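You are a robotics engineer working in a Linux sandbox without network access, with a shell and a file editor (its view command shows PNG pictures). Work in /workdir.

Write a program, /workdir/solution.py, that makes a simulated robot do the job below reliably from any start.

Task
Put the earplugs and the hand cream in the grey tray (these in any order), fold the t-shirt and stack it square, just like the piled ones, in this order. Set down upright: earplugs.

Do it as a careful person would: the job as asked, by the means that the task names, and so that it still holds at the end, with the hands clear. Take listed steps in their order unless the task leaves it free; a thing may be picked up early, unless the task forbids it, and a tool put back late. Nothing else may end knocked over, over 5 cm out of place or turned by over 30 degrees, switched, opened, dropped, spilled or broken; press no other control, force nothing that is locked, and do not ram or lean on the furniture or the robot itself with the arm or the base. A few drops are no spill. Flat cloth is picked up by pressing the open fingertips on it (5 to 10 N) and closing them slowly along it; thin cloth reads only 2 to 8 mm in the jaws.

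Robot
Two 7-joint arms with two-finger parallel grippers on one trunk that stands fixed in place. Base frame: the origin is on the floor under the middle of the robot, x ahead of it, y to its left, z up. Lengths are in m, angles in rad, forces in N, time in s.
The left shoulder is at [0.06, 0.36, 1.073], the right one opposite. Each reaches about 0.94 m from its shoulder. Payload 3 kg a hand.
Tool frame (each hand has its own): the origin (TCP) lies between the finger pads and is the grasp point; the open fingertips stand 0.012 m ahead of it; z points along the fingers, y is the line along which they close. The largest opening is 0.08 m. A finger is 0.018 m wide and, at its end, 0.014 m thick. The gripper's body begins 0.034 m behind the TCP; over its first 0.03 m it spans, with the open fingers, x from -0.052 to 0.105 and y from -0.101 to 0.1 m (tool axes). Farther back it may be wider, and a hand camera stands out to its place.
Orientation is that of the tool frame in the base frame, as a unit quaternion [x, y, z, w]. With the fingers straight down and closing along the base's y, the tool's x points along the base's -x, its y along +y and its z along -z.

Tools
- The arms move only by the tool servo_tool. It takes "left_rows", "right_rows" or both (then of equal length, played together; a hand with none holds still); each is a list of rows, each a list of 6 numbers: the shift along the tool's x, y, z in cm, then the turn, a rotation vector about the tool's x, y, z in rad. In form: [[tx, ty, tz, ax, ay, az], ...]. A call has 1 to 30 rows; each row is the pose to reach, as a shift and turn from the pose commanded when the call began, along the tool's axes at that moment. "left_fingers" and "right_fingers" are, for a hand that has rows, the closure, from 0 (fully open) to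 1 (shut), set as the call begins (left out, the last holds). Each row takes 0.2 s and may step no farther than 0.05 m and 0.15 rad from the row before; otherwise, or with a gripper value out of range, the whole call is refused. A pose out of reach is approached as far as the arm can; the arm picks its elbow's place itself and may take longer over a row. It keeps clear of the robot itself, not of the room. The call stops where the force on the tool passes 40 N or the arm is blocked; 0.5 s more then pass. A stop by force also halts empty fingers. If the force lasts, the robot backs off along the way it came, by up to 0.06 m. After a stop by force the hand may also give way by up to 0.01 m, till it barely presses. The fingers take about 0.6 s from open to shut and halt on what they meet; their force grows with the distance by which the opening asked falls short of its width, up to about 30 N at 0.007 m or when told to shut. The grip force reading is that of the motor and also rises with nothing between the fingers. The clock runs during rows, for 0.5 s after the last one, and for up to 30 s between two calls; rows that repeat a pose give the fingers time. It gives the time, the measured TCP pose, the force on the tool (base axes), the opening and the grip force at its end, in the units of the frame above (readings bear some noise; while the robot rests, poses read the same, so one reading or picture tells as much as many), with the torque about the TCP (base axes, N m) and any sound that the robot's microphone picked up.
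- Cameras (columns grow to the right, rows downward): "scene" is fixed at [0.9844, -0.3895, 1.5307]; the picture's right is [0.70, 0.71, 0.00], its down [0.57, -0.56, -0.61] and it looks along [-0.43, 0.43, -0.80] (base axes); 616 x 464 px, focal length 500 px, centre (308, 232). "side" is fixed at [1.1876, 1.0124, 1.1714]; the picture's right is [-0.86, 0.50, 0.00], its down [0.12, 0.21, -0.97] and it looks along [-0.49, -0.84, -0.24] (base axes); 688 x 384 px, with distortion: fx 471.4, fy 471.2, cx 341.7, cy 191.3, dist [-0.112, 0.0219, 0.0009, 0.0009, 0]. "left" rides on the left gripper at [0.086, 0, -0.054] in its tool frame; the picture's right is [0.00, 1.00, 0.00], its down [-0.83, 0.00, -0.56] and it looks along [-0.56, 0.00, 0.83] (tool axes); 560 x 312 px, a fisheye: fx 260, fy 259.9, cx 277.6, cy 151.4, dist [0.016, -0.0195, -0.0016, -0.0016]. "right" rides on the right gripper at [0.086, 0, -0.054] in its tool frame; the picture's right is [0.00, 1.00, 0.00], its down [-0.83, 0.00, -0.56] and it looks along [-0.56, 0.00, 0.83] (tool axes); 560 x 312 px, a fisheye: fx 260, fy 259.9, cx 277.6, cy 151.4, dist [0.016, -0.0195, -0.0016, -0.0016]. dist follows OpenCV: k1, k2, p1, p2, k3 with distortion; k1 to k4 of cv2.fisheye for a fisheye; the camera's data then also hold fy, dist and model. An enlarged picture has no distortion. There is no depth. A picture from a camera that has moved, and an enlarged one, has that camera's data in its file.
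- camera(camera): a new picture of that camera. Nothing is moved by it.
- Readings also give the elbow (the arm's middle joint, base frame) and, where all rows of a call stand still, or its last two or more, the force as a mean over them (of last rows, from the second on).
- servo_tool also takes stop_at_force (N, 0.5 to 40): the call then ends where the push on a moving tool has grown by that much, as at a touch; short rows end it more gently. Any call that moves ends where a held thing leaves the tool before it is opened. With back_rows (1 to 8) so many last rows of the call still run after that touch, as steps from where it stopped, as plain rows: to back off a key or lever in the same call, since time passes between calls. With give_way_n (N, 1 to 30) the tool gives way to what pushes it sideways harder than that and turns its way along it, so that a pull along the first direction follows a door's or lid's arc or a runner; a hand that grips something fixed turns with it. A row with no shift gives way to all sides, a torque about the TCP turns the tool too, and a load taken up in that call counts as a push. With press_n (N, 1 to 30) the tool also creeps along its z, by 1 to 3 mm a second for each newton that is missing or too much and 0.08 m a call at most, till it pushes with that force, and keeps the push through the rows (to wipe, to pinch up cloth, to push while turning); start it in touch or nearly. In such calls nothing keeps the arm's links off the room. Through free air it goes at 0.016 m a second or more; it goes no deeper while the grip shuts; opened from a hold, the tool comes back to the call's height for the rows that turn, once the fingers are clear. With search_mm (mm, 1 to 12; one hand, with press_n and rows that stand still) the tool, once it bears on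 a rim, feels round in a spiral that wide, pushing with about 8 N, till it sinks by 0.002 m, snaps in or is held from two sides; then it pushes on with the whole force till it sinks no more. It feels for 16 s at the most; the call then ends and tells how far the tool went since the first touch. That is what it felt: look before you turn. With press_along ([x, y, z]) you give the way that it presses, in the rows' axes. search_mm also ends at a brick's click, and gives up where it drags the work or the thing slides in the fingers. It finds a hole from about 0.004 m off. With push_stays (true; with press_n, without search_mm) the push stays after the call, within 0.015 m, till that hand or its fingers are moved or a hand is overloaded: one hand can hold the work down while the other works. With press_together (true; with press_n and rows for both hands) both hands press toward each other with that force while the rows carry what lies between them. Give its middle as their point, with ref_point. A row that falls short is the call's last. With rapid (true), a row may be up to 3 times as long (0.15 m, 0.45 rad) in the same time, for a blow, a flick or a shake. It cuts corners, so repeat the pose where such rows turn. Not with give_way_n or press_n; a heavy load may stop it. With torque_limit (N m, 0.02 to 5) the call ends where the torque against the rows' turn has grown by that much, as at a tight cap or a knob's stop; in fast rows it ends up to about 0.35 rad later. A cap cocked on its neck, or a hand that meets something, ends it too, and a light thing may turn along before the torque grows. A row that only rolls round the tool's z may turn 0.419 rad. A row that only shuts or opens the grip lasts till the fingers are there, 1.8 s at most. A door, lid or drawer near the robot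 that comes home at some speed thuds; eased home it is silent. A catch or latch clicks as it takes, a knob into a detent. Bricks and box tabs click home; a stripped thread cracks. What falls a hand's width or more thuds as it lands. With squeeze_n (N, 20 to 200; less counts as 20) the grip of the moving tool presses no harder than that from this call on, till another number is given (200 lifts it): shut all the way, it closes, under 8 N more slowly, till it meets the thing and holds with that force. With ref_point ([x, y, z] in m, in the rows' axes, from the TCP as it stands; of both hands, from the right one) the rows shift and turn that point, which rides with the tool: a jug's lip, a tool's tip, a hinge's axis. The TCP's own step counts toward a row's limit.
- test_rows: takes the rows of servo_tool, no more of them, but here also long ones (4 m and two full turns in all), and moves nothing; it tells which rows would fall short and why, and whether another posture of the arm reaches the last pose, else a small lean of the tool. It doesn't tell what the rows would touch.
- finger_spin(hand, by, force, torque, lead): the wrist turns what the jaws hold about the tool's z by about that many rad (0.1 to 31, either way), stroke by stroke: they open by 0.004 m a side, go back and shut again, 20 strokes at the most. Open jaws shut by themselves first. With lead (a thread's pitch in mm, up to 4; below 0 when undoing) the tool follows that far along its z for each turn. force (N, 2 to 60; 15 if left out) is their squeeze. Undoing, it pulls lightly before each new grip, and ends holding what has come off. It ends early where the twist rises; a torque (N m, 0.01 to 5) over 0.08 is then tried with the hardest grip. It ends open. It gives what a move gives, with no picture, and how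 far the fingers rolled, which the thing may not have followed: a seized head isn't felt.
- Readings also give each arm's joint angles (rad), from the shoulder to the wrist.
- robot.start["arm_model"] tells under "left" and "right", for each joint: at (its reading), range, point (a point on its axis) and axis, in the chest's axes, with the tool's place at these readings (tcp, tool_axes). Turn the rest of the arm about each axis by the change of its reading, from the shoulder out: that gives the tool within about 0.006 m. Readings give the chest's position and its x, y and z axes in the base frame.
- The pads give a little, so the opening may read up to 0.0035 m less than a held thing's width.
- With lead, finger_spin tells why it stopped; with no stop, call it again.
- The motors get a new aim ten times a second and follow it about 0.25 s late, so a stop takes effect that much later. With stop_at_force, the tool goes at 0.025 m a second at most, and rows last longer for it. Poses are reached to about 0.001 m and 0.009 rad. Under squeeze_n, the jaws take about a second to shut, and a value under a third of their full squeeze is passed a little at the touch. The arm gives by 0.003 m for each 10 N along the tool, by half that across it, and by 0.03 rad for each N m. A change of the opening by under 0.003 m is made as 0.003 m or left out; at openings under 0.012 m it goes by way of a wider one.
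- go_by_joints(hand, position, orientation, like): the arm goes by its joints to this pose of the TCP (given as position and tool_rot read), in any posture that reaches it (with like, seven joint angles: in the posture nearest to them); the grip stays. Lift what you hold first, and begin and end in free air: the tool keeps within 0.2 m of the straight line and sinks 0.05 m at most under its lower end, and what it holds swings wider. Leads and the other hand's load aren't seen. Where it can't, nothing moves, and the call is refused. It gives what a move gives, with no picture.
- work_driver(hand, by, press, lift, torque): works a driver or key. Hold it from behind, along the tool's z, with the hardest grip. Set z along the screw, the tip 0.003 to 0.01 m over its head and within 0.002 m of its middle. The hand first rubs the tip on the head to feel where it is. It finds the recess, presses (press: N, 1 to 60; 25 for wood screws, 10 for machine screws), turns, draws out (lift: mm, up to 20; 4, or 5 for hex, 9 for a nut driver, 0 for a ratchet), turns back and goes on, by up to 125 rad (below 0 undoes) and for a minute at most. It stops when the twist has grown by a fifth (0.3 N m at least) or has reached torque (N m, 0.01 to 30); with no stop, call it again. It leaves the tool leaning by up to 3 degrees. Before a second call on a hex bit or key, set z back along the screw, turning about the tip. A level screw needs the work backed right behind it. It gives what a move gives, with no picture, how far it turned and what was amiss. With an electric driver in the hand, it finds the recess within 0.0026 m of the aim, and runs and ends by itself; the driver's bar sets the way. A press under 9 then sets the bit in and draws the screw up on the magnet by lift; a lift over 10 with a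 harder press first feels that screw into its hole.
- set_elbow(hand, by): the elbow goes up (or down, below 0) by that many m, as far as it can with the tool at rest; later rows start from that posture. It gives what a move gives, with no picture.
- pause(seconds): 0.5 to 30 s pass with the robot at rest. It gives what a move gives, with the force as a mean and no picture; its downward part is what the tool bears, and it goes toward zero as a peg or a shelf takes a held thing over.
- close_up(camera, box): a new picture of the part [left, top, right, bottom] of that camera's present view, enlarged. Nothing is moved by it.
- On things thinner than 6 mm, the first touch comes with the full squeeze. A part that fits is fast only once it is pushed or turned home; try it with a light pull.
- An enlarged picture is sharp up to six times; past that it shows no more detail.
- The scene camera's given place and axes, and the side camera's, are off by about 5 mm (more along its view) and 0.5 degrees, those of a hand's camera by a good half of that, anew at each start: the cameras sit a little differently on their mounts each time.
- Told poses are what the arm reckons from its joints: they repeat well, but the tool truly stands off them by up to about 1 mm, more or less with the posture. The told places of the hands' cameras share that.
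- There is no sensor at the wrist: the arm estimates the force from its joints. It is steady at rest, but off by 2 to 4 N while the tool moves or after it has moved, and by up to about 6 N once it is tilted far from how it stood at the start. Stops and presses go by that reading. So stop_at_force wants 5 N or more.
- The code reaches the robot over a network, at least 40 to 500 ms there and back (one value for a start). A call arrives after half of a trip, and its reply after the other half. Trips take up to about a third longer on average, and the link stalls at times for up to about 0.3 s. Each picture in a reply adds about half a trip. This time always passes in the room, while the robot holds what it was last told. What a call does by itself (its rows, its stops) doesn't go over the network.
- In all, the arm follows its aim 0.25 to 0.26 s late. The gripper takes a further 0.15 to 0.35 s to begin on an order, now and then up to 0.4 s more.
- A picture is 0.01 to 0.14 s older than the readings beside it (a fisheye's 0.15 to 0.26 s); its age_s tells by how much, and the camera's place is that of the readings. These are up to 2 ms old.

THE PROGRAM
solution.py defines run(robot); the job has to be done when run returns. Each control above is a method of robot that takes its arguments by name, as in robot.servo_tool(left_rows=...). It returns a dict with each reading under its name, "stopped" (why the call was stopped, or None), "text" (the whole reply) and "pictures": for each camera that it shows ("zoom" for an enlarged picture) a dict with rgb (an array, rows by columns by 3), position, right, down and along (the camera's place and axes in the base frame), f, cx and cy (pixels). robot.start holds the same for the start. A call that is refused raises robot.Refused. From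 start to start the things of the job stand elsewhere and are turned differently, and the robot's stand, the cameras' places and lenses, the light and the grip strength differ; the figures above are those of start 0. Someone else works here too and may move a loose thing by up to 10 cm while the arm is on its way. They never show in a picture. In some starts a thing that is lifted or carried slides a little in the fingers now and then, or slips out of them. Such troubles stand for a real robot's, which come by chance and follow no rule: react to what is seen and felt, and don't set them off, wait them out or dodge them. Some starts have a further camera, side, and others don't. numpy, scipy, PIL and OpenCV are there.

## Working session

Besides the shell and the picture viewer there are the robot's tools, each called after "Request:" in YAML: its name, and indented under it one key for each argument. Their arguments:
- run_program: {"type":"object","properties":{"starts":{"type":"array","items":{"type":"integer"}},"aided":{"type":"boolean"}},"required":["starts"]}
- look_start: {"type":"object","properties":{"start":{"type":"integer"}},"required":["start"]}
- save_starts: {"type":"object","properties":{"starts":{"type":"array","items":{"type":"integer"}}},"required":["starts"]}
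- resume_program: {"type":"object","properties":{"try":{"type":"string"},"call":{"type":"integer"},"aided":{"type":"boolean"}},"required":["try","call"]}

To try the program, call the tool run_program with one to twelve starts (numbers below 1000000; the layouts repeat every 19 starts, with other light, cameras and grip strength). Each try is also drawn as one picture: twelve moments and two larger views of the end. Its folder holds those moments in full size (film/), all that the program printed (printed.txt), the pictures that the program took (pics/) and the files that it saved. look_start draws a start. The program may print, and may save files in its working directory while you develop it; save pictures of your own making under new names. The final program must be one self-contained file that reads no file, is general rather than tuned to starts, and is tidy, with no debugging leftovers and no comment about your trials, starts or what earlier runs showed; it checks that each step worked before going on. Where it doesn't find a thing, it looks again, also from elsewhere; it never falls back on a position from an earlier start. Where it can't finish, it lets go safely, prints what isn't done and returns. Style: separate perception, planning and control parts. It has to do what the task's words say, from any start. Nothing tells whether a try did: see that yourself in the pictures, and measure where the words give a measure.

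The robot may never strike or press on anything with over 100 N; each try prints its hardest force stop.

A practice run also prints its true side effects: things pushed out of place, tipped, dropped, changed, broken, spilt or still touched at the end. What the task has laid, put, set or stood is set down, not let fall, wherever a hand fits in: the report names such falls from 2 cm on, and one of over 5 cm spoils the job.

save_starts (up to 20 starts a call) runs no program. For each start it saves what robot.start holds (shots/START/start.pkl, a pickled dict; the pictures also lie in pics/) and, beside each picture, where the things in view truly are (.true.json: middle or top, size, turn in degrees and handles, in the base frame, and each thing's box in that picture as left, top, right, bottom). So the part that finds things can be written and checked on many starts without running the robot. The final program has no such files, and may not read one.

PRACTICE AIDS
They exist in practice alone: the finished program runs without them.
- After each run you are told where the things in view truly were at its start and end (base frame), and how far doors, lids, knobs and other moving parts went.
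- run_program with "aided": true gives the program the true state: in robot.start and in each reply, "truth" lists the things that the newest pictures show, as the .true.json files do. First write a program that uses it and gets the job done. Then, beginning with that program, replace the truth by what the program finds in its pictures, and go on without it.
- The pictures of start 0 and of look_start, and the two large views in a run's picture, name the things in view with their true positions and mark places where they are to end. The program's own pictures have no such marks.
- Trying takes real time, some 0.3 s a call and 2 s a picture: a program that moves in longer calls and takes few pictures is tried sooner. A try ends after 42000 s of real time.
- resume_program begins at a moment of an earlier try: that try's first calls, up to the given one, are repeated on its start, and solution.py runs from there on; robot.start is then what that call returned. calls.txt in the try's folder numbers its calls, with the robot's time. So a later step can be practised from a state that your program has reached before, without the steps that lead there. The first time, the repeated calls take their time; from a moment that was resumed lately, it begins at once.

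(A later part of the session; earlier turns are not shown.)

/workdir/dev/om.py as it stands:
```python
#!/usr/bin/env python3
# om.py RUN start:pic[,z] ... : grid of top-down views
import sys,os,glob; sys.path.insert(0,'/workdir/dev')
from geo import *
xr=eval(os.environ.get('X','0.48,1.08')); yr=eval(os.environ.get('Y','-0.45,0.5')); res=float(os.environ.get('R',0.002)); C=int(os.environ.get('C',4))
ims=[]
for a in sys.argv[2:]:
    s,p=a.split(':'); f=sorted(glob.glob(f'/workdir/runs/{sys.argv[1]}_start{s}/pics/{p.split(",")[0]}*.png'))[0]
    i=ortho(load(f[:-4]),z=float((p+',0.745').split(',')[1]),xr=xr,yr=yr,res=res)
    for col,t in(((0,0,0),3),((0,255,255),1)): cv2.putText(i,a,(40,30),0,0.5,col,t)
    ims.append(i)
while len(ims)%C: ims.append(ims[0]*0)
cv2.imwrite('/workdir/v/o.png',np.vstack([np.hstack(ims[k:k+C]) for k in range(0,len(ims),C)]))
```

```bash
cd /workdir; X=0.48,1.25 R=0.0025 C=5 python3 dev/om.py 023 3:056 3:096 0:055 0:103 0:122 4:056 4:103 1:055 1:071 1:091 6:056 6:073 6:092 5:055 5:072; for s in 3 0 4 1 6 5; do echo == $s; grep -E "\] close|T hem" runs/023_start$s/log.txt | cut -c1-170 | tail -n +4 | grep -v "open 0.32"; done
```

```text
== 3
[27] close t=54.8 w=61061 | l 0.550,0.100,0.950 F1,1,-0 o40.0 g0 | r 0.673,-0.328,0.757 F1,0,6 o3.8 g35
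      T hem 0.754,-0.442,0.741 0.780,-0.432,0.741 cuff 0.594,-0.251,0.741 0.691,-0.367,0.829 neck 0.800,-0.063,0.746 top 0.85 open 0.31
      T hem 0.754,-0.442,0.741 0.780,-0.432,0.741 cuff 0.593,-0.251,0.741 0.691,-0.368,0.829 neck 0.799,-0.063,0.746 top 0.85 open 0.31
      T hem 0.754,-0.442,0.741 0.780,-0.432,0.741 cuff 0.594,-0.252,0.740 0.691,-0.368,0.829 neck 0.799,-0.063,0.746 top 0.85 open 0.31
[31] close t=65.8 w=61194 | l 0.621,-0.232,0.756 F-0,-1,7 o3.8 g8 | r 0.679,-0.380,0.847 F2,-0,1 o3.8 g35
      T hem 0.754,-0.442,0.741 0.780,-0.432,0.741 cuff 0.605,-0.236,0.740 0.691,-0.368,0.829 neck 0.785,-0.063,0.746 top 0.85 open 0.31
      T hem 0.754,-0.442,0.741 0.780,-0.432,0.741 cuff 0.605,-0.236,0.740 0.691,-0.368,0.829 neck 0.785,-0.063,0.746 top 0.85 open 0.31
      T hem 0.550,-0.243,0.918 0.549,0.201,0.902 cuff 0.559,0.357,1.373 0.580,-0.322,1.391 neck 0.632,0.035,1.346 top 1.413 open 0.13
      T hem 0.694,-0.251,0.754 0.668,0.214,0.756 cuff 0.859,0.312,0.787 0.884,-0.276,0.789 neck 0.936,0.037,0.759 top 0.815 open 0.41
      T hem 0.694,-0.251,0.754 0.668,0.214,0.756 cuff 0.875,0.312,0.760 0.869,-0.290,0.747 neck 0.936,0.037,0.759 top 0.793 open 0.42
      T hem 0.694,-0.251,0.754 0.668,0.214,0.756 cuff 0.875,0.312,0.760 0.869,-0.290,0.747 neck 0.936,0.037,0.759 top 0.793 open 0.42
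      T hem 0.694,-0.251,0.754 0.668,0.214,0.756 cuff 0.875,0.312,0.760 0.869,-0.290,0.747 neck 0.936,0.037,0.759 top 0.793 open 0.42
      T hem 0.694,-0.251,0.754 0.668,0.214,0.756 cuff 0.875,0.312,0.760 0.869,-0.290,0.747 neck 0.936,0.037,0.759 top 0.793 open 0.42
      T hem 0.694,-0.251,0.754 0.668,0.214,0.756 cuff 0.875,0.312,0.760 0.869,-0.290,0.747 neck 0.936,0.037,0.759 top 0.793 open 0.42
      T hem 0.694,-0.251,0.754 0.668,0.214,0.756 cuff 0.875,0.312,0.760 0.869,-0.290,0.747 neck 0.936,0.037,0.759 top 0.793 open 0.42
      T hem 0.694,-0.251,0.754 0.668,0.214,0.756 cuff 0.875,0.312,0.760 0.869,-0.290,0.747 neck 0.936,0.037,0.759 top 0.793 open 0.42
      T hem 0.694,-0.251,0.754 0.668,0.214,0.756 cuff 0.875,0.312,0.760 0.869,-0.290,0.747 neck 0.936,0.037,0.759 top 0.793 open 0.42
      T hem 0.694,-0.251,0.754 0.668,0.214,0.756 cuff 0.875,0.312,0.760 0.869,-0.290,0.747 neck 0.936,0.037,0.759 top 0.793 open 0.42
      T hem 0.694,-0.251,0.754 0.668,0.214,0.756 cuff 0.875,0.312,0.760 0.869,-0.290,0.747 neck 0.936,0.037,0.759 top 0.793 open 0.42
      T hem 0.694,-0.251,0.754 0.668,0.214,0.756 cuff 0.875,0.312,0.760 0.869,-0.290,0.747 neck 0.936,0.037,0.759 top 0.793 open 0.42
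      T hem 0.694,-0.251,0.754 0.668,0.214,0.756 cuff 0.875,0.312,0.760 0.869,-0.290,0.747 neck 0.936,0.037,0.759 top 0.793 open 0.42
      T hem 0.694,-0.251,0.754 0.668,0.214,0.756 cuff 0.875,0.312,0.760 0.869,-0.290,0.747 neck 0.936,0.037,0.759 top 0.793 open 0.42
      T hem 0.694,-0.251,0.754 0.668,0.214,0.756 cuff 0.875,0.312,0.760 0.869,-0.290,0.747 neck 0.936,0.037,0.759 top 0.793 open 0.42
      T hem 0.694,-0.251,0.754 0.668,0.214,0.756 cuff 0.875,0.312,0.760 0.869,-0.290,0.747 neck 0.936,0.037,0.759 top 0.793 open 0.42
      T hem 0.694,-0.251,0.754 0.668,0.214,0.756 cuff 0.875,0.312,0.760 0.869,-0.290,0.747 neck 0.936,0.037,0.759 top 0.793 open 0.42
      T hem 0.693,-0.241,0.755 0.668,0.214,0.756 cuff 0.875,0.312,0.760 0.867,-0.289,0.746 neck 0.936,0.037,0.759 top 0.793 open 0.42
      T hem 0.693,-0.240,0.755 0.668,0.214,0.756 cuff 0.875,0.312,0.760 0.867,-0.289,0.746 neck 0.936,0.037,0.759 top 0.793 open 0.42
      T hem 0.693,-0.240,0.755 0.668,0.214,0.756 cuff 0.875,0.312,0.760 0.867,-0.289,0.746 neck 0.936,0.037,0.759 top 0.793 open 0.42
      T hem 0.693,-0.240,0.755 0.668,0.214,0.756 cuff 0.875,0.312,0.760 0.867,-0.289,0.746 neck 0.936,0.037,0.759 top 0.793 open 0.42
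      T hem 0.693,-0.240,0.755 0.668,0.214,0.756 cuff 0.875,0.312,0.760 0.867,-0.289,0.746 neck 0.936,0.037,0.759 top 0.793 open 0.42
      T hem 0.693,-0.240,0.755 0.668,0.214,0.756 cuff 0.875,0.312,0.760 0.867,-0.289,0.746 neck 0.936,0.037,0.759 top 0.793 open 0.42
      T hem 0.693,-0.238,0.754 0.670,0.210,0.753 cuff 0.875,0.312,0.760 0.867,-0.289,0.746 neck 0.936,0.037,0.759 top 0.793 open 0.42
      T hem 0.693,-0.238,0.754 0.670,0.210,0.753 cuff 0.875,0.312,0.760 0.867,-0.289,0.746 neck 0.936,0.037,0.759 top 0.793 open 0.42
[61] close t=120.2 w=61542 | l 0.702,0.196,0.755 F-0,-1,6 o3.8 g13 | r 0.722,-0.216,0.754 F1,-0,7 o3.5 g12
      T hem 0.709,-0.238,0.753 0.686,0.207,0.753 cuff 0.871,0.310,0.759 0.853,-0.286,0.746 neck 0.929,0.036,0.759 top 0.793 open 0.39
      T hem 0.709,-0.238,0.753 0.686,0.207,0.753 cuff 0.871,0.310,0.759 0.853,-0.286,0.746 neck 0.929,0.036,0.759 top 0.793 open 0.39
      T hem 0.572,-0.181,1.437 0.573,0.259,1.445 cuff 0.642,0.240,0.924 0.588,-0.217,0.963 neck 0.600,0.051,0.823 top 1.461 open 0.1
      T hem 0.572,-0.181,1.437 0.573,0.259,1.445 cuff 0.644,0.241,0.924 0.597,-0.218,0.963 neck 0.603,0.051,0.823 top 1.461 open 0.1
      T hem 0.851,-0.180,1.179 0.855,0.259,1.171 cuff 0.755,0.292,0.742 0.731,-0.209,0.773 neck 0.637,0.062,0.742 top 1.198 open 0.37
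      T hem 0.851,-0.180,1.179 0.855,0.259,1.171 cuff 0.757,0.292,0.742 0.732,-0.209,0.773 neck 0.638,0.063,0.742 top 1.198 open 0.37
      T hem 0.843,-0.179,0.782 0.843,0.260,0.778 cuff 0.757,0.292,0.743 0.747,-0.210,0.773 neck 0.638,0.064,0.742 top 0.8 open 0.41
      T hem 0.842,-0.191,0.784 0.840,0.263,0.780 cuff 0.757,0.292,0.743 0.747,-0.210,0.772 neck 0.638,0.064,0.742 top 0.8 open 0.41
      T hem 0.838,-0.190,0.781 0.840,0.263,0.780 cuff 0.757,0.292,0.743 0.747,-0.210,0.772 neck 0.638,0.064,0.742 top 0.8 open 0.41
      T hem 0.838,-0.190,0.781 0.839,0.263,0.780 cuff 0.757,0.292,0.743 0.747,-0.210,0.772 neck 0.638,0.064,0.742 top 0.8 open 0.41
      T hem 0.838,-0.190,0.781 0.839,0.263,0.780 cuff 0.757,0.292,0.743 0.747,-0.210,0.772 neck 0.638,0.064,0.742 top 0.8 open 0.41
      T hem 0.838,-0.190,0.781 0.839,0.263,0.780 cuff 0.757,0.292,0.743 0.747,-0.210,0.772 neck 0.638,0.064,0.742 top 0.8 open 0.41
      T hem 0.838,-0.190,0.781 0.839,0.263,0.780 cuff 0.757,0.292,0.743 0.747,-0.210,0.772 neck 0.638,0.064,0.742 top 0.8 open 0.41
[75] close t=146.9 w=61888 | l 0.691,0.265,0.754 F-2,2,7 o0.0 g27 | r 0.692,-0.136,0.754 F0,1,7 o3.5 g11
      T hem 0.828,-0.186,0.780 0.824,0.264,0.781 cuff 0.744,0.292,0.741 0.743,-0.211,0.770 neck 0.628,0.061,0.742 top 0.8 open 0.4
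      T hem 0.828,-0.186,0.780 0.824,0.264,0.781 cuff 0.744,0.292,0.741 0.743,-0.211,0.770 neck 0.628,0.061,0.742 top 0.8 open 0.4
      T hem 0.595,-0.166,0.844 0.719,-0.153,0.742 cuff 0.520,-0.134,0.895 0.531,-0.194,1.315 neck 0.530,-0.198,1.244 top 1.436 open 0.11
      T hem 0.594,-0.163,0.845 0.719,-0.158,0.742 cuff 0.523,-0.131,0.894 0.530,-0.193,1.315 neck 0.528,-0.196,1.244 top 1.436 open 0.11
      T hem 0.527,-0.167,0.743 0.534,-0.172,0.578 cuff 0.591,-0.100,0.763 0.834,-0.191,0.904 neck 0.836,-0.144,0.825 top 1.025 open 0.26
      T hem 0.527,-0.167,0.743 0.529,-0.172,0.578 cuff 0.591,-0.100,0.763 0.834,-0.191,0.905 neck 0.835,-0.144,0.825 top 1.025 open 0.26
      T hem 0.527,-0.167,0.743 0.530,-0.172,0.578 cuff 0.591,-0.100,0.763 0.727,-0.190,0.779 neck 0.850,-0.157,0.779 top 0.901 open 0.24
      T hem 0.527,-0.167,0.743 0.530,-0.172,0.578 cuff 0.591,-0.100,0.763 0.727,-0.190,0.779 neck 0.850,-0.157,0.779 top 0.9 open 0.24
      T hem 0.516,-0.169,0.732 0.534,-0.179,0.565 cuff 0.575,-0.099,0.763 0.668,-0.185,0.762 neck 0.741,-0.129,0.786 top 0.828 open 0.21
      T hem 0.516,-0.169,0.732 0.534,-0.178,0.566 cuff 0.575,-0.099,0.763 0.669,-0.185,0.762 neck 0.741,-0.129,0.786 top 0.827 open 0.2
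      T hem 0.518,-0.168,0.734 0.538,-0.180,0.568 cuff 0.576,-0.098,0.763 0.671,-0.186,0.764 neck 0.747,-0.130,0.785 top 0.824 open 0.21
      T hem 0.520,-0.168,0.730 0.539,-0.180,0.566 cuff 0.576,-0.097,0.763 0.671,-0.185,0.765 neck 0.751,-0.130,0.784 top 0.823 open 0.21
      T hem 0.520,-0.168,0.730 0.540,-0.180,0.566 cuff 0.576,-0.097,0.763 0.671,-0.185,0.765 neck 0.751,-0.130,0.784 top 0.823 open 0.21
      T hem 0.520,-0.168,0.730 0.540,-0.180,0.566 cuff 0.576,-0.097,0.763 0.671,-0.185,0.765 neck 0.751,-0.130,0.784 top 0.823 open 0.21
== 0
[27] close t=56.7 w=61068 | l 0.548,0.150,0.950 F2,-1,2 o39.9 g0 | r 0.674,-0.277,0.757 F-4,-1,7 o3.9 g30
      T hem 0.754,-0.392,0.741 0.780,-0.382,0.741 cuff 0.593,-0.200,0.741 0.692,-0.323,0.829 neck 0.799,-0.013,0.746 top 0.846 open 0.31
      T hem 0.754,-0.392,0.741 0.780,-0.382,0.741 cuff 0.593,-0.200,0.741 0.691,-0.323,0.829 neck 0.799,-0.013,0.746 top 0.846 open 0.31
      T hem 0.754,-0.392,0.741 0.780,-0.382,0.741 cuff 0.595,-0.201,0.740 0.691,-0.323,0.829 neck 0.799,-0.013,0.746 top 0.846 open 0.31
[31] close t=68.3 w=61188 | l 0.621,-0.182,0.756 F2,-0,8 o3.9 g6 | r 0.679,-0.331,0.846 F-2,-1,-2 o3.9 g30
      T hem 0.754,-0.392,0.742 0.780,-0.382,0.741 cuff 0.605,-0.186,0.740 0.691,-0.323,0.829 neck 0.786,-0.013,0.746 top 0.846 open 0.31
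      T hem 0.546,-0.237,0.917 0.549,0.199,0.900 cuff 0.561,0.359,1.372 0.578,-0.321,1.386 neck 0.627,0.045,1.380 top 1.409 open 0.15
      T hem 0.690,-0.250,0.757 0.667,0.213,0.758 cuff 0.857,0.311,0.785 0.881,-0.279,0.780 neck 0.949,0.047,0.771 top 0.811 open 0.42
      T hem 0.690,-0.250,0.757 0.667,0.213,0.758 cuff 0.882,0.330,0.743 0.872,-0.298,0.748 neck 0.949,0.047,0.771 top 0.79 open 0.43
      T hem 0.690,-0.250,0.757 0.667,0.213,0.758 cuff 0.882,0.330,0.743 0.872,-0.298,0.748 neck 0.949,0.047,0.771 top 0.79 open 0.43
      T hem 0.690,-0.250,0.757 0.667,0.213,0.758 cuff 0.882,0.330,0.743 0.872,-0.298,0.748 neck 0.949,0.047,0.771 top 0.79 open 0.43
      T hem 0.690,-0.250,0.757 0.667,0.213,0.758 cuff 0.882,0.330,0.743 0.872,-0.298,0.748 neck 0.949,0.047,0.771 top 0.79 open 0.43
      T hem 0.690,-0.250,0.757 0.667,0.213,0.758 cuff 0.882,0.330,0.743 0.872,-0.298,0.748 neck 0.949,0.047,0.771 top 0.79 open 0.43
      T hem 0.690,-0.250,0.757 0.667,0.213,0.758 cuff 0.882,0.330,0.743 0.872,-0.298,0.748 neck 0.949,0.047,0.771 top 0.79 open 0.43
      T hem 0.690,-0.250,0.757 0.667,0.213,0.758 cuff 0.882,0.330,0.743 0.872,-0.298,0.748 neck 0.949,0.047,0.771 top 0.79 open 0.43
      T hem 0.690,-0.250,0.757 0.667,0.213,0.758 cuff 0.882,0.330,0.743 0.872,-0.298,0.748 neck 0.949,0.047,0.771 top 0.79 open 0.43
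      T hem 0.690,-0.250,0.757 0.667,0.213,0.758 cuff 0.882,0.330,0.743 0.872,-0.298,0.748 neck 0.949,0.047,0.771 top 0.79 open 0.43
      T hem 0.690,-0.250,0.757 0.667,0.213,0.758 cuff 0.882,0.330,0.743 0.872,-0.298,0.748 neck 0.949,0.047,0.771 top 0.79 open 0.43
      T hem 0.690,-0.250,0.757 0.667,0.213,0.758 cuff 0.882,0.330,0.743 0.872,-0.298,0.748 neck 0.949,0.047,0.771 top 0.79 open 0.43
      T hem 0.690,-0.250,0.757 0.667,0.213,0.758 cuff 0.882,0.330,0.743 0.872,-0.298,0.748 neck 0.949,0.047,0.771 top 0.79 open 0.43
      T hem 0.690,-0.250,0.757 0.667,0.213,0.758 cuff 0.882,0.330,0.743 0.872,-0.298,0.748 neck 0.949,0.047,0.771 top 0.79 open 0.43
      T hem 0.690,-0.250,0.757 0.667,0.213,0.758 cuff 0.882,0.330,0.743 0.872,-0.298,0.748 neck 0.949,0.047,0.771 top 0.79 open 0.43
      T hem 0.690,-0.250,0.757 0.667,0.213,0.758 cuff 0.882,0.330,0.743 0.872,-0.298,0.748 neck 0.949,0.047,0.771 top 0.79 open 0.43
      T hem 0.690,-0.250,0.757 0.667,0.213,0.758 cuff 0.882,0.330,0.743 0.872,-0.298,0.748 neck 0.949,0.047,0.771 top 0.79 open 0.43
      T hem 0.690,-0.250,0.757 0.667,0.213,0.758 cuff 0.882,0.330,0.743 0.872,-0.298,0.748 neck 0.949,0.047,0.771 top 0.79 open 0.43
      T hem 0.690,-0.250,0.757 0.667,0.213,0.758 cuff 0.882,0.330,0.743 0.872,-0.298,0.748 neck 0.949,0.047,0.771 top 0.79 open 0.43
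      T hem 0.690,-0.250,0.757 0.667,0.213,0.758 cuff 0.882,0.330,0.743 0.872,-0.298,0.748 neck 0.949,0.047,0.771 top 0.79 open 0.43
      T hem 0.690,-0.250,0.757 0.667,0.213,0.758 cuff 0.882,0.330,0.743 0.872,-0.298,0.748 neck 0.949,0.047,0.771 top 0.79 open 0.43
      T hem 0.690,-0.250,0.757 0.667,0.213,0.758 cuff 0.882,0.330,0.743 0.872,-0.298,0.748 neck 0.949,0.047,0.771 top 0.79 open 0.43
      T hem 0.690,-0.250,0.757 0.667,0.213,0.758 cuff 0.882,0.330,0.743 0.872,-0.298,0.748 neck 0.949,0.047,0.771 top 0.79 open 0.43
      T hem 0.690,-0.250,0.757 0.667,0.213,0.758 cuff 0.882,0.330,0.743 0.872,-0.298,0.748 neck 0.949,0.047,0.771 top 0.79 open 0.43
      T hem 0.690,-0.250,0.757 0.667,0.213,0.758 cuff 0.882,0.330,0.743 0.872,-0.298,0.748 neck 0.949,0.047,0.771 top 0.79 open 0.43
      T hem 0.690,-0.250,0.757 0.667,0.213,0.758 cuff 0.882,0.330,0.743 0.872,-0.298,0.748 neck 0.949,0.047,0.771 top 0.79 open 0.43
      T hem 0.690,-0.250,0.757 0.667,0.213,0.758 cuff 0.882,0.330,0.743 0.872,-0.298,0.748 neck 0.949,0.047,0.771 top 0.79 open 0.43
      T hem 0.690,-0.250,0.757 0.667,0.213,0.758 cuff 0.882,0.330,0.743 0.872,-0.298,0.748 neck 0.949,0.047,0.771 top 0.79 open 0.43
      T hem 0.690,-0.250,0.757 0.667,0.213,0.758 cuff 0.882,0.330,0.743 0.872,-0.298,0.748 neck 0.949,0.047,0.771 top 0.79 open 0.43
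      T hem 0.690,-0.250,0.757 0.667,0.213,0.758 cuff 0.882,0.330,0.743 0.872,-0.298,0.748 neck 0.949,0.047,0.771 top 0.79 open 0.43
      T hem 0.691,-0.246,0.753 0.668,0.209,0.753 cuff 0.882,0.330,0.743 0.872,-0.298,0.748 neck 0.949,0.047,0.771 top 0.79 open 0.43
      T hem 0.691,-0.246,0.753 0.668,0.209,0.753 cuff 0.882,0.330,0.743 0.872,-0.298,0.748 neck 0.949,0.047,0.771 top 0.79 open 0.43
[67] close t=134.2 w=61484 | l 0.699,0.195,0.755 F1,-1,6 o4.2 g8 | r 0.720,-0.226,0.755 F0,0,7 o4.2 g10
      T hem 0.705,-0.241,0.752 0.681,0.205,0.753 cuff 0.879,0.326,0.743 0.864,-0.297,0.747 neck 0.939,0.047,0.772 top 0.791 open 0.41
      T hem 0.575,-0.190,1.436 0.572,0.265,1.438 cuff 0.579,0.313,0.921 0.589,-0.197,0.907 neck 0.579,0.071,0.812 top 1.459 open 0.09
      T hem 0.575,-0.190,1.436 0.572,0.265,1.438 cuff 0.596,0.315,0.921 0.594,-0.187,0.907 neck 0.588,0.071,0.812 top 1.459 open 0.09
      T hem 0.853,-0.192,1.215 0.853,0.263,1.213 cuff 0.798,0.324,0.750 0.791,-0.194,0.759 neck 0.704,0.068,0.742 top 1.236 open 0.29
      T hem 0.853,-0.191,1.215 0.853,0.263,1.213 cuff 0.798,0.324,0.750 0.792,-0.194,0.759 neck 0.704,0.068,0.742 top 1.236 open 0.28
      T hem 0.843,-0.193,0.780 0.843,0.263,0.779 cuff 0.805,0.328,0.757 0.797,-0.195,0.763 neck 0.704,0.068,0.742 top 0.803 open 0.34
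      T hem 0.843,-0.191,0.766 0.836,0.268,0.776 cuff 0.805,0.328,0.758 0.797,-0.196,0.763 neck 0.704,0.068,0.742 top 0.804 open 0.34
      T hem 0.843,-0.191,0.766 0.836,0.268,0.776 cuff 0.805,0.328,0.757 0.797,-0.196,0.763 neck 0.704,0.068,0.742 top 0.804 open 0.34
      T hem 0.843,-0.191,0.766 0.836,0.268,0.776 cuff 0.805,0.328,0.757 0.797,-0.196,0.763 neck 0.704,0.068,0.742 top 0.804 open 0.34
      T hem 0.843,-0.191,0.766 0.836,0.268,0.776 cuff 0.805,0.328,0.757 0.797,-0.196,0.763 neck 0.704,0.068,0.742 top 0.804 open 0.34
      T hem 0.843,-0.191,0.766 0.836,0.268,0.776 cuff 0.806,0.328,0.757 0.797,-0.195,0.763 neck 0.704,0.068,0.742 top 0.805 open 0.34
      T hem 0.843,-0.191,0.766 0.836,0.268,0.776 cuff 0.806,0.328,0.757 0.797,-0.195,0.763 neck 0.704,0.068,0.742 top 0.805 open 0.34
< truncated lines 117-254 >
...534,-0.187,0.709 0.524,0.285,0.722 cuff 0.718,0.257,0.745 0.698,-0.182,0.745 neck 0.524,0.042,0.727 top 0.787 open 0.44
      T hem 0.534,-0.187,0.709 0.524,0.285,0.722 cuff 0.718,0.257,0.745 0.698,-0.182,0.745 neck 0.524,0.042,0.727 top 0.787 open 0.44
      T hem 0.534,-0.187,0.709 0.524,0.285,0.722 cuff 0.718,0.257,0.745 0.698,-0.182,0.745 neck 0.524,0.042,0.727 top 0.787 open 0.44
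      T hem 0.534,-0.187,0.709 0.524,0.285,0.722 cuff 0.718,0.257,0.745 0.698,-0.182,0.745 neck 0.524,0.042,0.727 top 0.787 open 0.44
      T hem 0.534,-0.187,0.709 0.524,0.285,0.722 cuff 0.718,0.257,0.745 0.698,-0.182,0.745 neck 0.524,0.042,0.727 top 0.787 open 0.44
      T hem 0.534,-0.187,0.709 0.524,0.285,0.722 cuff 0.718,0.257,0.745 0.698,-0.182,0.745 neck 0.524,0.042,0.727 top 0.787 open 0.44
      T hem 0.534,-0.187,0.709 0.524,0.285,0.722 cuff 0.718,0.257,0.745 0.698,-0.182,0.745 neck 0.524,0.042,0.727 top 0.787 open 0.44
      T hem 0.534,-0.187,0.709 0.524,0.285,0.722 cuff 0.718,0.257,0.745 0.698,-0.182,0.745 neck 0.523,0.043,0.728 top 0.787 open 0.44
      T hem 0.534,-0.187,0.709 0.524,0.285,0.722 cuff 0.719,0.257,0.745 0.698,-0.182,0.745 neck 0.523,0.043,0.728 top 0.787 open 0.44
[98] close t=178.6 w=62074 | l 0.817,0.177,0.759 F2,1,7 o4.6 g27 | r 0.550,0.175,0.760 F1,-1,7 o0.0 g21
      T hem 0.536,-0.170,0.700 0.528,0.304,0.738 cuff 0.729,0.254,0.745 0.690,-0.168,0.745 neck 0.518,0.063,0.727 top 0.785 open 0.44
      T hem 0.555,-0.418,0.860 0.496,-0.298,1.047 cuff 0.578,-0.332,1.077 0.615,-0.324,0.833 neck 0.481,-0.396,1.039 top 1.346 open 0.08
      T hem 0.557,-0.412,0.859 0.496,-0.295,1.047 cuff 0.579,-0.329,1.077 0.616,-0.320,0.833 neck 0.481,-0.392,1.038 top 1.346 open 0.08
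      T hem 0.618,-0.400,0.784 0.715,-0.268,0.794 cuff 0.792,-0.289,0.813 0.623,-0.327,0.782 neck 0.703,-0.368,0.809 top 1.083 open 0.11
== 6
[27] close t=63.2 w=61078 | l 0.551,0.101,0.950 F-1,-1,3 o39.5 g0 | r 0.675,-0.327,0.757 F-1,1,7 o4.2 g39
      T hem 0.755,-0.441,0.741 0.780,-0.432,0.741 cuff 0.594,-0.251,0.741 0.692,-0.372,0.829 neck 0.798,-0.064,0.746 top 0.849 open 0.31
      T hem 0.755,-0.441,0.741 0.780,-0.432,0.741 cuff 0.593,-0.252,0.741 0.692,-0.372,0.829 neck 0.798,-0.065,0.746 top 0.849 open 0.31
      T hem 0.755,-0.441,0.741 0.780,-0.432,0.741 cuff 0.595,-0.253,0.740 0.692,-0.372,0.829 neck 0.798,-0.065,0.746 top 0.849 open 0.31
[31] close t=73.0 w=61185 | l 0.622,-0.232,0.756 F-1,0,8 o3.4 g40 | r 0.680,-0.380,0.846 F-1,1,-1 o4.1 g39
      T hem 0.755,-0.441,0.741 0.780,-0.432,0.741 cuff 0.606,-0.237,0.740 0.692,-0.372,0.829 neck 0.785,-0.064,0.746 top 0.849 open 0.31
      T hem 0.558,-0.237,0.926 0.546,0.205,0.906 cuff 0.559,0.354,1.371 0.585,-0.319,1.391 neck 0.626,0.047,1.381 top 1.422 open 0.13
      T hem 0.707,-0.238,0.754 0.689,0.226,0.758 cuff 0.859,0.313,0.781 0.883,-0.275,0.783 neck 0.942,0.052,0.751 top 0.81 open 0.39
      T hem 0.708,-0.238,0.754 0.689,0.226,0.758 cuff 0.883,0.320,0.741 0.863,-0.284,0.742 neck 0.942,0.053,0.750 top 0.794 open 0.39
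      T hem 0.708,-0.238,0.754 0.689,0.226,0.758 cuff 0.883,0.320,0.741 0.863,-0.284,0.742 neck 0.942,0.053,0.750 top 0.794 open 0.4
      T hem 0.708,-0.238,0.754 0.689,0.226,0.758 cuff 0.883,0.320,0.741 0.863,-0.284,0.742 neck 0.942,0.053,0.750 top 0.794 open 0.4
      T hem 0.708,-0.238,0.754 0.689,0.226,0.758 cuff 0.883,0.320,0.741 0.863,-0.284,0.742 neck 0.942,0.053,0.750 top 0.794 open 0.4
      T hem 0.709,-0.239,0.742 0.690,0.223,0.753 cuff 0.883,0.320,0.741 0.863,-0.284,0.742 neck 0.942,0.053,0.750 top 0.794 open 0.39
      T hem 0.709,-0.239,0.742 0.690,0.222,0.753 cuff 0.883,0.320,0.741 0.863,-0.284,0.742 neck 0.942,0.053,0.750 top 0.794 open 0.39
[41] close t=102.1 w=61458 | l 0.721,0.208,0.755 F-0,-0,7 o3.9 g15 | r 0.739,-0.217,0.755 F1,-1,7 o3.9 g9
      T hem 0.730,-0.239,0.741 0.704,0.218,0.753 cuff 0.880,0.316,0.741 0.856,-0.282,0.744 neck 0.937,0.052,0.751 top 0.794 open 0.39
      T hem 0.587,-0.195,1.434 0.572,0.264,1.444 cuff 0.648,0.319,0.927 0.578,-0.198,0.911 neck 0.590,0.076,0.816 top 1.46 open 0.1
      T hem 0.587,-0.195,1.434 0.572,0.265,1.443 cuff 0.682,0.289,0.928 0.597,-0.175,0.908 neck 0.617,0.076,0.815 top 1.459 open 0.11
      T hem 0.866,-0.195,1.212 0.851,0.265,1.222 cuff 0.796,0.356,0.752 0.802,-0.194,0.759 neck 0.701,0.063,0.742 top 1.238 open 0.28
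      T hem 0.866,-0.195,1.212 0.851,0.265,1.222 cuff 0.796,0.356,0.752 0.802,-0.194,0.759 neck 0.701,0.063,0.742 top 1.238 open 0.28
      T hem 0.852,-0.197,0.773 0.844,0.267,0.789 cuff 0.798,0.354,0.754 0.809,-0.195,0.761 neck 0.701,0.063,0.742 top 0.802 open 0.34
      T hem 0.855,-0.195,0.780 0.826,0.268,0.785 cuff 0.798,0.354,0.754 0.809,-0.195,0.761 neck 0.701,0.063,0.742 top 0.8 open 0.33
      T hem 0.853,-0.193,0.779 0.834,0.270,0.790 cuff 0.798,0.354,0.754 0.809,-0.195,0.761 neck 0.701,0.063,0.742 top 0.802 open 0.34
      T hem 0.853,-0.193,0.779 0.833,0.270,0.790 cuff 0.798,0.354,0.754 0.809,-0.195,0.761 neck 0.701,0.063,0.742 top 0.802 open 0.34
      T hem 0.853,-0.193,0.779 0.833,0.270,0.790 cuff 0.798,0.354,0.754 0.809,-0.195,0.761 neck 0.701,0.063,0.742 top 0.802 open 0.34
      T hem 0.853,-0.193,0.779 0.834,0.270,0.788 cuff 0.798,0.354,0.754 0.809,-0.195,0.761 neck 0.701,0.063,0.742 top 0.802 open 0.34
      T hem 0.853,-0.193,0.779 0.834,0.270,0.788 cuff 0.798,0.354,0.754 0.809,-0.195,0.761 neck 0.701,0.063,0.742 top 0.802 open 0.34
[54] close t=132.0 w=61815 | l 0.754,0.263,0.755 F-2,-0,7 o3.9 g13 | r 0.753,-0.137,0.755 F0,1,6 o2.0 g39
      T hem 0.604,-0.171,0.809 0.636,0.185,0.831 cuff 0.591,0.311,1.295 0.634,-0.126,1.283 neck 0.546,0.047,1.384 top 1.441 open 0.12
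      T hem 0.625,-0.171,0.809 0.670,0.215,0.831 cuff 0.577,0.305,1.292 0.639,-0.128,1.284 neck 0.548,0.047,1.383 top 1.44 open 0.13
      T hem 0.546,-0.181,0.742 0.559,0.242,0.741 cuff 0.900,0.319,0.884 0.936,-0.138,0.868 neck 0.854,0.045,0.971 top 1.027 open 0.5
      T hem 0.546,-0.181,0.742 0.559,0.242,0.741 cuff 0.881,0.307,0.880 0.936,-0.136,0.868 neck 0.854,0.046,0.970 top 1.027 open 0.5
      T hem 0.546,-0.181,0.742 0.559,0.242,0.741 cuff 0.706,0.308,0.753 0.822,-0.158,0.789 neck 0.665,0.044,0.844 top 0.897 open 0.49
      T hem 0.546,-0.181,0.742 0.559,0.242,0.741 cuff 0.706,0.308,0.753 0.822,-0.158,0.789 neck 0.666,0.044,0.843 top 0.897 open 0.49
      T hem 0.547,-0.182,0.742 0.559,0.242,0.741 cuff 0.689,0.353,0.741 0.734,-0.161,0.773 neck 0.550,0.048,0.747 top 0.782 open 0.47
      T hem 0.547,-0.182,0.742 0.559,0.242,0.741 cuff 0.689,0.353,0.741 0.734,-0.161,0.772 neck 0.550,0.048,0.747 top 0.782 open 0.47
      T hem 0.546,-0.182,0.742 0.559,0.242,0.741 cuff 0.689,0.353,0.742 0.732,-0.161,0.771 neck 0.550,0.048,0.746 top 0.781 open 0.47
      T hem 0.546,-0.182,0.742 0.559,0.242,0.741 cuff 0.689,0.353,0.741 0.732,-0.161,0.771 neck 0.550,0.048,0.746 top 0.781 open 0.47
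      T hem 0.546,-0.182,0.742 0.559,0.242,0.741 cuff 0.689,0.353,0.741 0.732,-0.161,0.771 neck 0.550,0.048,0.746 top 0.781 open 0.47
      T hem 0.546,-0.182,0.742 0.559,0.242,0.741 cuff 0.689,0.353,0.741 0.732,-0.161,0.771 neck 0.550,0.048,0.746 top 0.781 open 0.47
      T hem 0.546,-0.182,0.742 0.559,0.242,0.741 cuff 0.689,0.353,0.741 0.732,-0.161,0.771 neck 0.550,0.048,0.746 top 0.781 open 0.47
      T hem 0.546,-0.182,0.742 0.559,0.242,0.741 cuff 0.689,0.353,0.741 0.732,-0.161,0.771 neck 0.550,0.048,0.746 top 0.781 open 0.47
      T hem 0.546,-0.182,0.742 0.559,0.242,0.741 cuff 0.689,0.353,0.741 0.732,-0.161,0.771 neck 0.550,0.048,0.746 top 0.781 open 0.47
      T hem 0.546,-0.182,0.742 0.559,0.242,0.741 cuff 0.689,0.353,0.741 0.732,-0.161,0.771 neck 0.550,0.048,0.746 top 0.781 open 0.47
      T hem 0.546,-0.182,0.742 0.559,0.242,0.741 cuff 0.689,0.353,0.741 0.732,-0.161,0.771 neck 0.550,0.048,0.746 top 0.781 open 0.47
      T hem 0.546,-0.182,0.742 0.559,0.242,0.741 cuff 0.689,0.353,0.741 0.732,-0.161,0.771 neck 0.550,0.048,0.746 top 0.781 open 0.47
      T hem 0.546,-0.182,0.742 0.559,0.242,0.741 cuff 0.689,0.353,0.741 0.732,-0.161,0.771 neck 0.550,0.048,0.746 top 0.781 open 0.47
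      T hem 0.546,-0.182,0.742 0.559,0.242,0.741 cuff 0.689,0.353,0.741 0.732,-0.161,0.771 neck 0.550,0.048,0.746 top 0.781 open 0.47
      T hem 0.546,-0.182,0.742 0.559,0.242,0.741 cuff 0.689,0.353,0.741 0.732,-0.161,0.771 neck 0.550,0.048,0.746 top 0.781 open 0.47
      T hem 0.546,-0.182,0.742 0.559,0.242,0.741 cuff 0.689,0.353,0.741 0.732,-0.161,0.771 neck 0.550,0.048,0.746 top 0.781 open 0.47
      T hem 0.546,-0.182,0.742 0.559,0.242,0.741 cuff 0.689,0.353,0.741 0.732,-0.161,0.771 neck 0.550,0.048,0.746 top 0.781 open 0.47
      T hem 0.546,-0.182,0.742 0.559,0.242,0.741 cuff 0.689,0.353,0.741 0.732,-0.161,0.771 neck 0.550,0.048,0.746 top 0.781 open 0.47
      T hem 0.546,-0.182,0.742 0.559,0.242,0.741 cuff 0.689,0.353,0.741 0.732,-0.161,0.771 neck 0.550,0.048,0.746 top 0.781 open 0.47
      T hem 0.546,-0.182,0.742 0.559,0.242,0.741 cuff 0.689,0.353,0.741 0.732,-0.161,0.771 neck 0.550,0.048,0.746 top 0.781 open 0.47
      T hem 0.546,-0.182,0.742 0.559,0.242,0.741 cuff 0.689,0.353,0.741 0.732,-0.161,0.771 neck 0.550,0.048,0.746 top 0.781 open 0.47
      T hem 0.546,-0.182,0.742 0.559,0.242,0.741 cuff 0.689,0.353,0.741 0.732,-0.161,0.771 neck 0.550,0.048,0.746 top 0.781 open 0.47
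      T hem 0.546,-0.182,0.742 0.559,0.242,0.741 cuff 0.689,0.353,0.741 0.732,-0.161,0.771 neck 0.550,0.048,0.746 top 0.781 open 0.47
      T hem 0.545,-0.182,0.742 0.559,0.242,0.741 cuff 0.689,0.353,0.741 0.731,-0.159,0.769 neck 0.550,0.054,0.746 top 0.78 open 0.47
      T hem 0.545,-0.182,0.742 0.559,0.242,0.741 cuff 0.689,0.353,0.741 0.731,-0.159,0.769 neck 0.550,0.053,0.746 top 0.78 open 0.47
[89] close t=199.2 w=62274 | l 0.836,0.176,0.758 F-2,-0,6 o3.6 g9 | r 0.569,0.173,0.760 F0,-1,7 o0.0 g0
      T hem 0.538,-0.165,0.741 0.566,0.255,0.741 cuff 0.695,0.359,0.742 0.725,-0.144,0.768 neck 0.547,0.072,0.747 top 0.781 open 0.47
      T hem 0.568,-0.355,0.824 0.488,-0.286,0.979 cuff 0.482,-0.315,1.077 0.594,-0.322,0.845 neck 0.526,-0.401,1.041 top 1.35 open 0.08
      T hem 0.560,-0.370,0.825 0.491,-0.288,0.979 cuff 0.482,-0.316,1.077 0.591,-0.334,0.845 neck 0.522,-0.405,1.042 top 1.35 open 0.08
      T hem 0.570,-0.357,0.791 0.632,-0.224,0.777 cuff 0.694,-0.243,0.817 0.608,-0.326,0.780 neck 0.712,-0.327,0.804 top 1.02 open 0.12
      T hem 0.570,-0.357,0.791 0.632,-0.224,0.777 cuff 0.694,-0.243,0.817 0.608,-0.326,0.780 neck 0.712,-0.327,0.804 top 1.02 open 0.12
      T hem 0.561,-0.351,0.782 0.617,-0.229,0.759 cuff 0.676,-0.247,0.791 0.608,-0.325,0.780 neck 0.701,-0.324,0.800 top 0.886 open 0.12
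      T hem 0.561,-0.351,0.782 0.617,-0.229,0.759 cuff 0.676,-0.247,0.791 0.608,-0.325,0.780 neck 0.701,-0.324,0.800 top 0.886 open 0.12
      T hem 0.567,-0.353,0.787 0.618,-0.228,0.759 cuff 0.679,-0.245,0.789 0.608,-0.326,0.780 neck 0.703,-0.323,0.799 top 0.885 open 0.12
      T hem 0.566,-0.354,0.787 0.618,-0.228,0.758 cuff 0.679,-0.245,0.789 0.608,-0.326,0.780 neck 0.702,-0.323,0.799 top 0.885 open 0.12
      T hem 0.566,-0.354,0.787 0.618,-0.228,0.758 cuff 0.679,-0.245,0.789 0.608,-0.326,0.780 neck 0.702,-0.323,0.799 top 0.885 open 0.12
      T hem 0.566,-0.354,0.787 0.618,-0.228,0.758 cuff 0.679,-0.245,0.789 0.608,-0.326,0.780 neck 0.702,-0.323,0.799 top 0.885 open 0.12
== 5
[27] close t=52.2 w=61067 | l 0.550,0.250,0.949 F-1,1,-1 o40.0 g0 | r 0.672,-0.177,0.757 F-1,1,7 o4.2 g23
      T hem 0.755,-0.292,0.741 0.780,-0.282,0.741 cuff 0.593,-0.101,0.741 0.693,-0.223,0.831 neck 0.802,0.087,0.746 top 0.848 open 0.31
      T hem 0.755,-0.292,0.741 0.780,-0.282,0.741 cuff 0.592,-0.101,0.741 0.693,-0.224,0.832 neck 0.802,0.087,0.746 top 0.849 open 0.31
      T hem 0.755,-0.292,0.741 0.780,-0.282,0.741 cuff 0.593,-0.102,0.740 0.693,-0.224,0.832 neck 0.802,0.087,0.746 top 0.849 open 0.31
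[31] close t=64.1 w=61230 | l 0.620,-0.082,0.755 F-2,2,6 o3.6 g8 | r 0.680,-0.230,0.847 F-0,1,-0 o4.1 g23
      T hem 0.755,-0.292,0.741 0.780,-0.282,0.741 cuff 0.604,-0.086,0.740 0.693,-0.224,0.832 neck 0.788,0.088,0.746 top 0.849 open 0.31
      T hem 0.755,-0.292,0.741 0.780,-0.282,0.741 cuff 0.604,-0.086,0.740 0.693,-0.224,0.832 neck 0.788,0.088,0.746 top 0.849 open 0.31
      T hem 0.562,-0.248,0.913 0.560,0.188,0.884 cuff 0.560,0.364,1.369 0.581,-0.324,1.391 neck 0.636,0.041,1.360 top 1.414 open 0.13
      T hem 0.673,-0.272,0.757 0.616,0.188,0.756 cuff 0.854,0.314,0.782 0.885,-0.276,0.783 neck 0.919,0.041,0.765 top 0.813 open 0.46
      T hem 0.673,-0.272,0.757 0.616,0.188,0.756 cuff 0.897,0.348,0.771 0.872,-0.292,0.748 neck 0.919,0.040,0.765 top 0.8 open 0.47
      T hem 0.673,-0.272,0.757 0.616,0.188,0.756 cuff 0.897,0.348,0.771 0.872,-0.292,0.748 neck 0.919,0.040,0.765 top 0.8 open 0.47
      T hem 0.673,-0.272,0.757 0.616,0.188,0.756 cuff 0.897,0.348,0.771 0.872,-0.292,0.748 neck 0.919,0.040,0.765 top 0.8 open 0.47
      T hem 0.673,-0.272,0.757 0.616,0.188,0.756 cuff 0.897,0.348,0.771 0.872,-0.292,0.748 neck 0.919,0.040,0.765 top 0.8 open 0.47
      T hem 0.674,-0.273,0.749 0.617,0.184,0.753 cuff 0.897,0.348,0.771 0.872,-0.292,0.748 neck 0.919,0.040,0.765 top 0.8 open 0.47
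      T hem 0.674,-0.273,0.749 0.617,0.184,0.753 cuff 0.897,0.348,0.771 0.872,-0.292,0.748 neck 0.919,0.040,0.765 top 0.8 open 0.47
[42] close t=91.4 w=61494 | l 0.651,0.172,0.755 F0,0,7 o4.3 g8 | r 0.703,-0.249,0.755 F-1,0,7 o3.7 g23
      T hem 0.692,-0.271,0.749 0.634,0.183,0.753 cuff 0.895,0.345,0.771 0.866,-0.293,0.748 neck 0.912,0.039,0.765 top 0.799 open 0.45
      T hem 0.692,-0.271,0.749 0.634,0.183,0.753 cuff 0.895,0.345,0.771 0.866,-0.293,0.748 neck 0.912,0.039,0.765 top 0.799 open 0.45
      T hem 0.575,-0.190,1.434 0.573,0.264,1.447 cuff 0.583,0.282,0.920 0.586,-0.192,0.923 neck 0.610,0.070,0.817 top 1.462 open 0.11
      T hem 0.575,-0.190,1.434 0.573,0.264,1.447 cuff 0.573,0.285,0.920 0.581,-0.194,0.924 neck 0.611,0.070,0.817 top 1.462 open 0.1
      T hem 0.855,-0.192,1.257 0.852,0.265,1.266 cuff 0.889,0.297,0.745 0.872,-0.191,0.755 neck 0.791,0.072,0.742 top 1.278 open 0.19
      T hem 0.855,-0.192,1.256 0.852,0.264,1.265 cuff 0.889,0.297,0.745 0.871,-0.191,0.754 neck 0.791,0.072,0.742 top 1.278 open 0.18
      T hem 0.849,-0.197,0.780 0.844,0.268,0.790 cuff 0.890,0.301,0.745 0.879,-0.191,0.752 neck 0.791,0.072,0.742 top 0.803 open 0.24
      T hem 0.845,-0.191,0.770 0.835,0.271,0.780 cuff 0.890,0.301,0.745 0.878,-0.192,0.752 neck 0.791,0.072,0.742 top 0.809 open 0.24
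      T hem 0.846,-0.191,0.770 0.834,0.271,0.779 cuff 0.890,0.301,0.745 0.878,-0.192,0.752 neck 0.791,0.072,0.742 top 0.809 open 0.24
      T hem 0.846,-0.191,0.770 0.834,0.271,0.779 cuff 0.890,0.301,0.745 0.878,-0.192,0.752 neck 0.791,0.072,0.742 top 0.809 open 0.24
      T hem 0.846,-0.191,0.770 0.834,0.271,0.779 cuff 0.890,0.301,0.745 0.878,-0.192,0.752 neck 0.791,0.072,0.742 top 0.809 open 0.24
      T hem 0.847,-0.190,0.773 0.843,0.270,0.782 cuff 0.890,0.301,0.745 0.878,-0.192,0.752 neck 0.791,0.072,0.742 top 0.802 open 0.24
```

View /workdir/v/o.png

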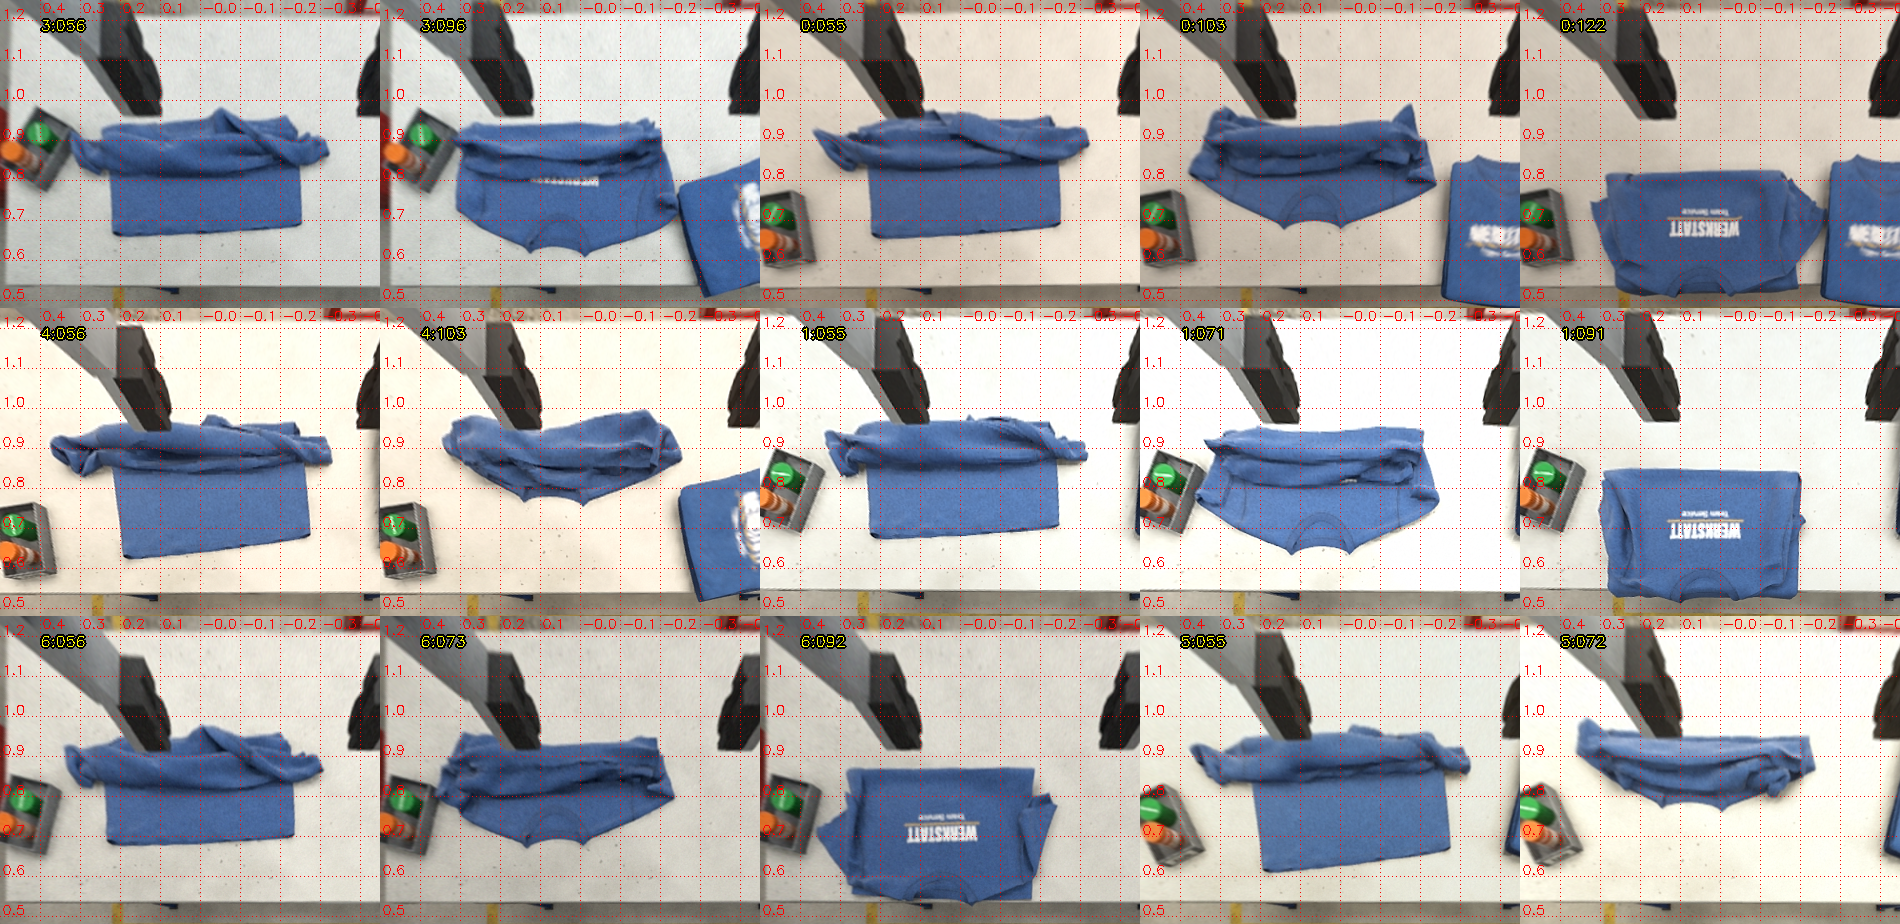

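```bash
cd /workdir; X=0.48,0.95 Y=-0.35,0.45 R=0.0009 C=2 python3 dev/om.py 023 0:122 0:123 1:091 1:092 6:092 6:093
```

```text
(no output)
```

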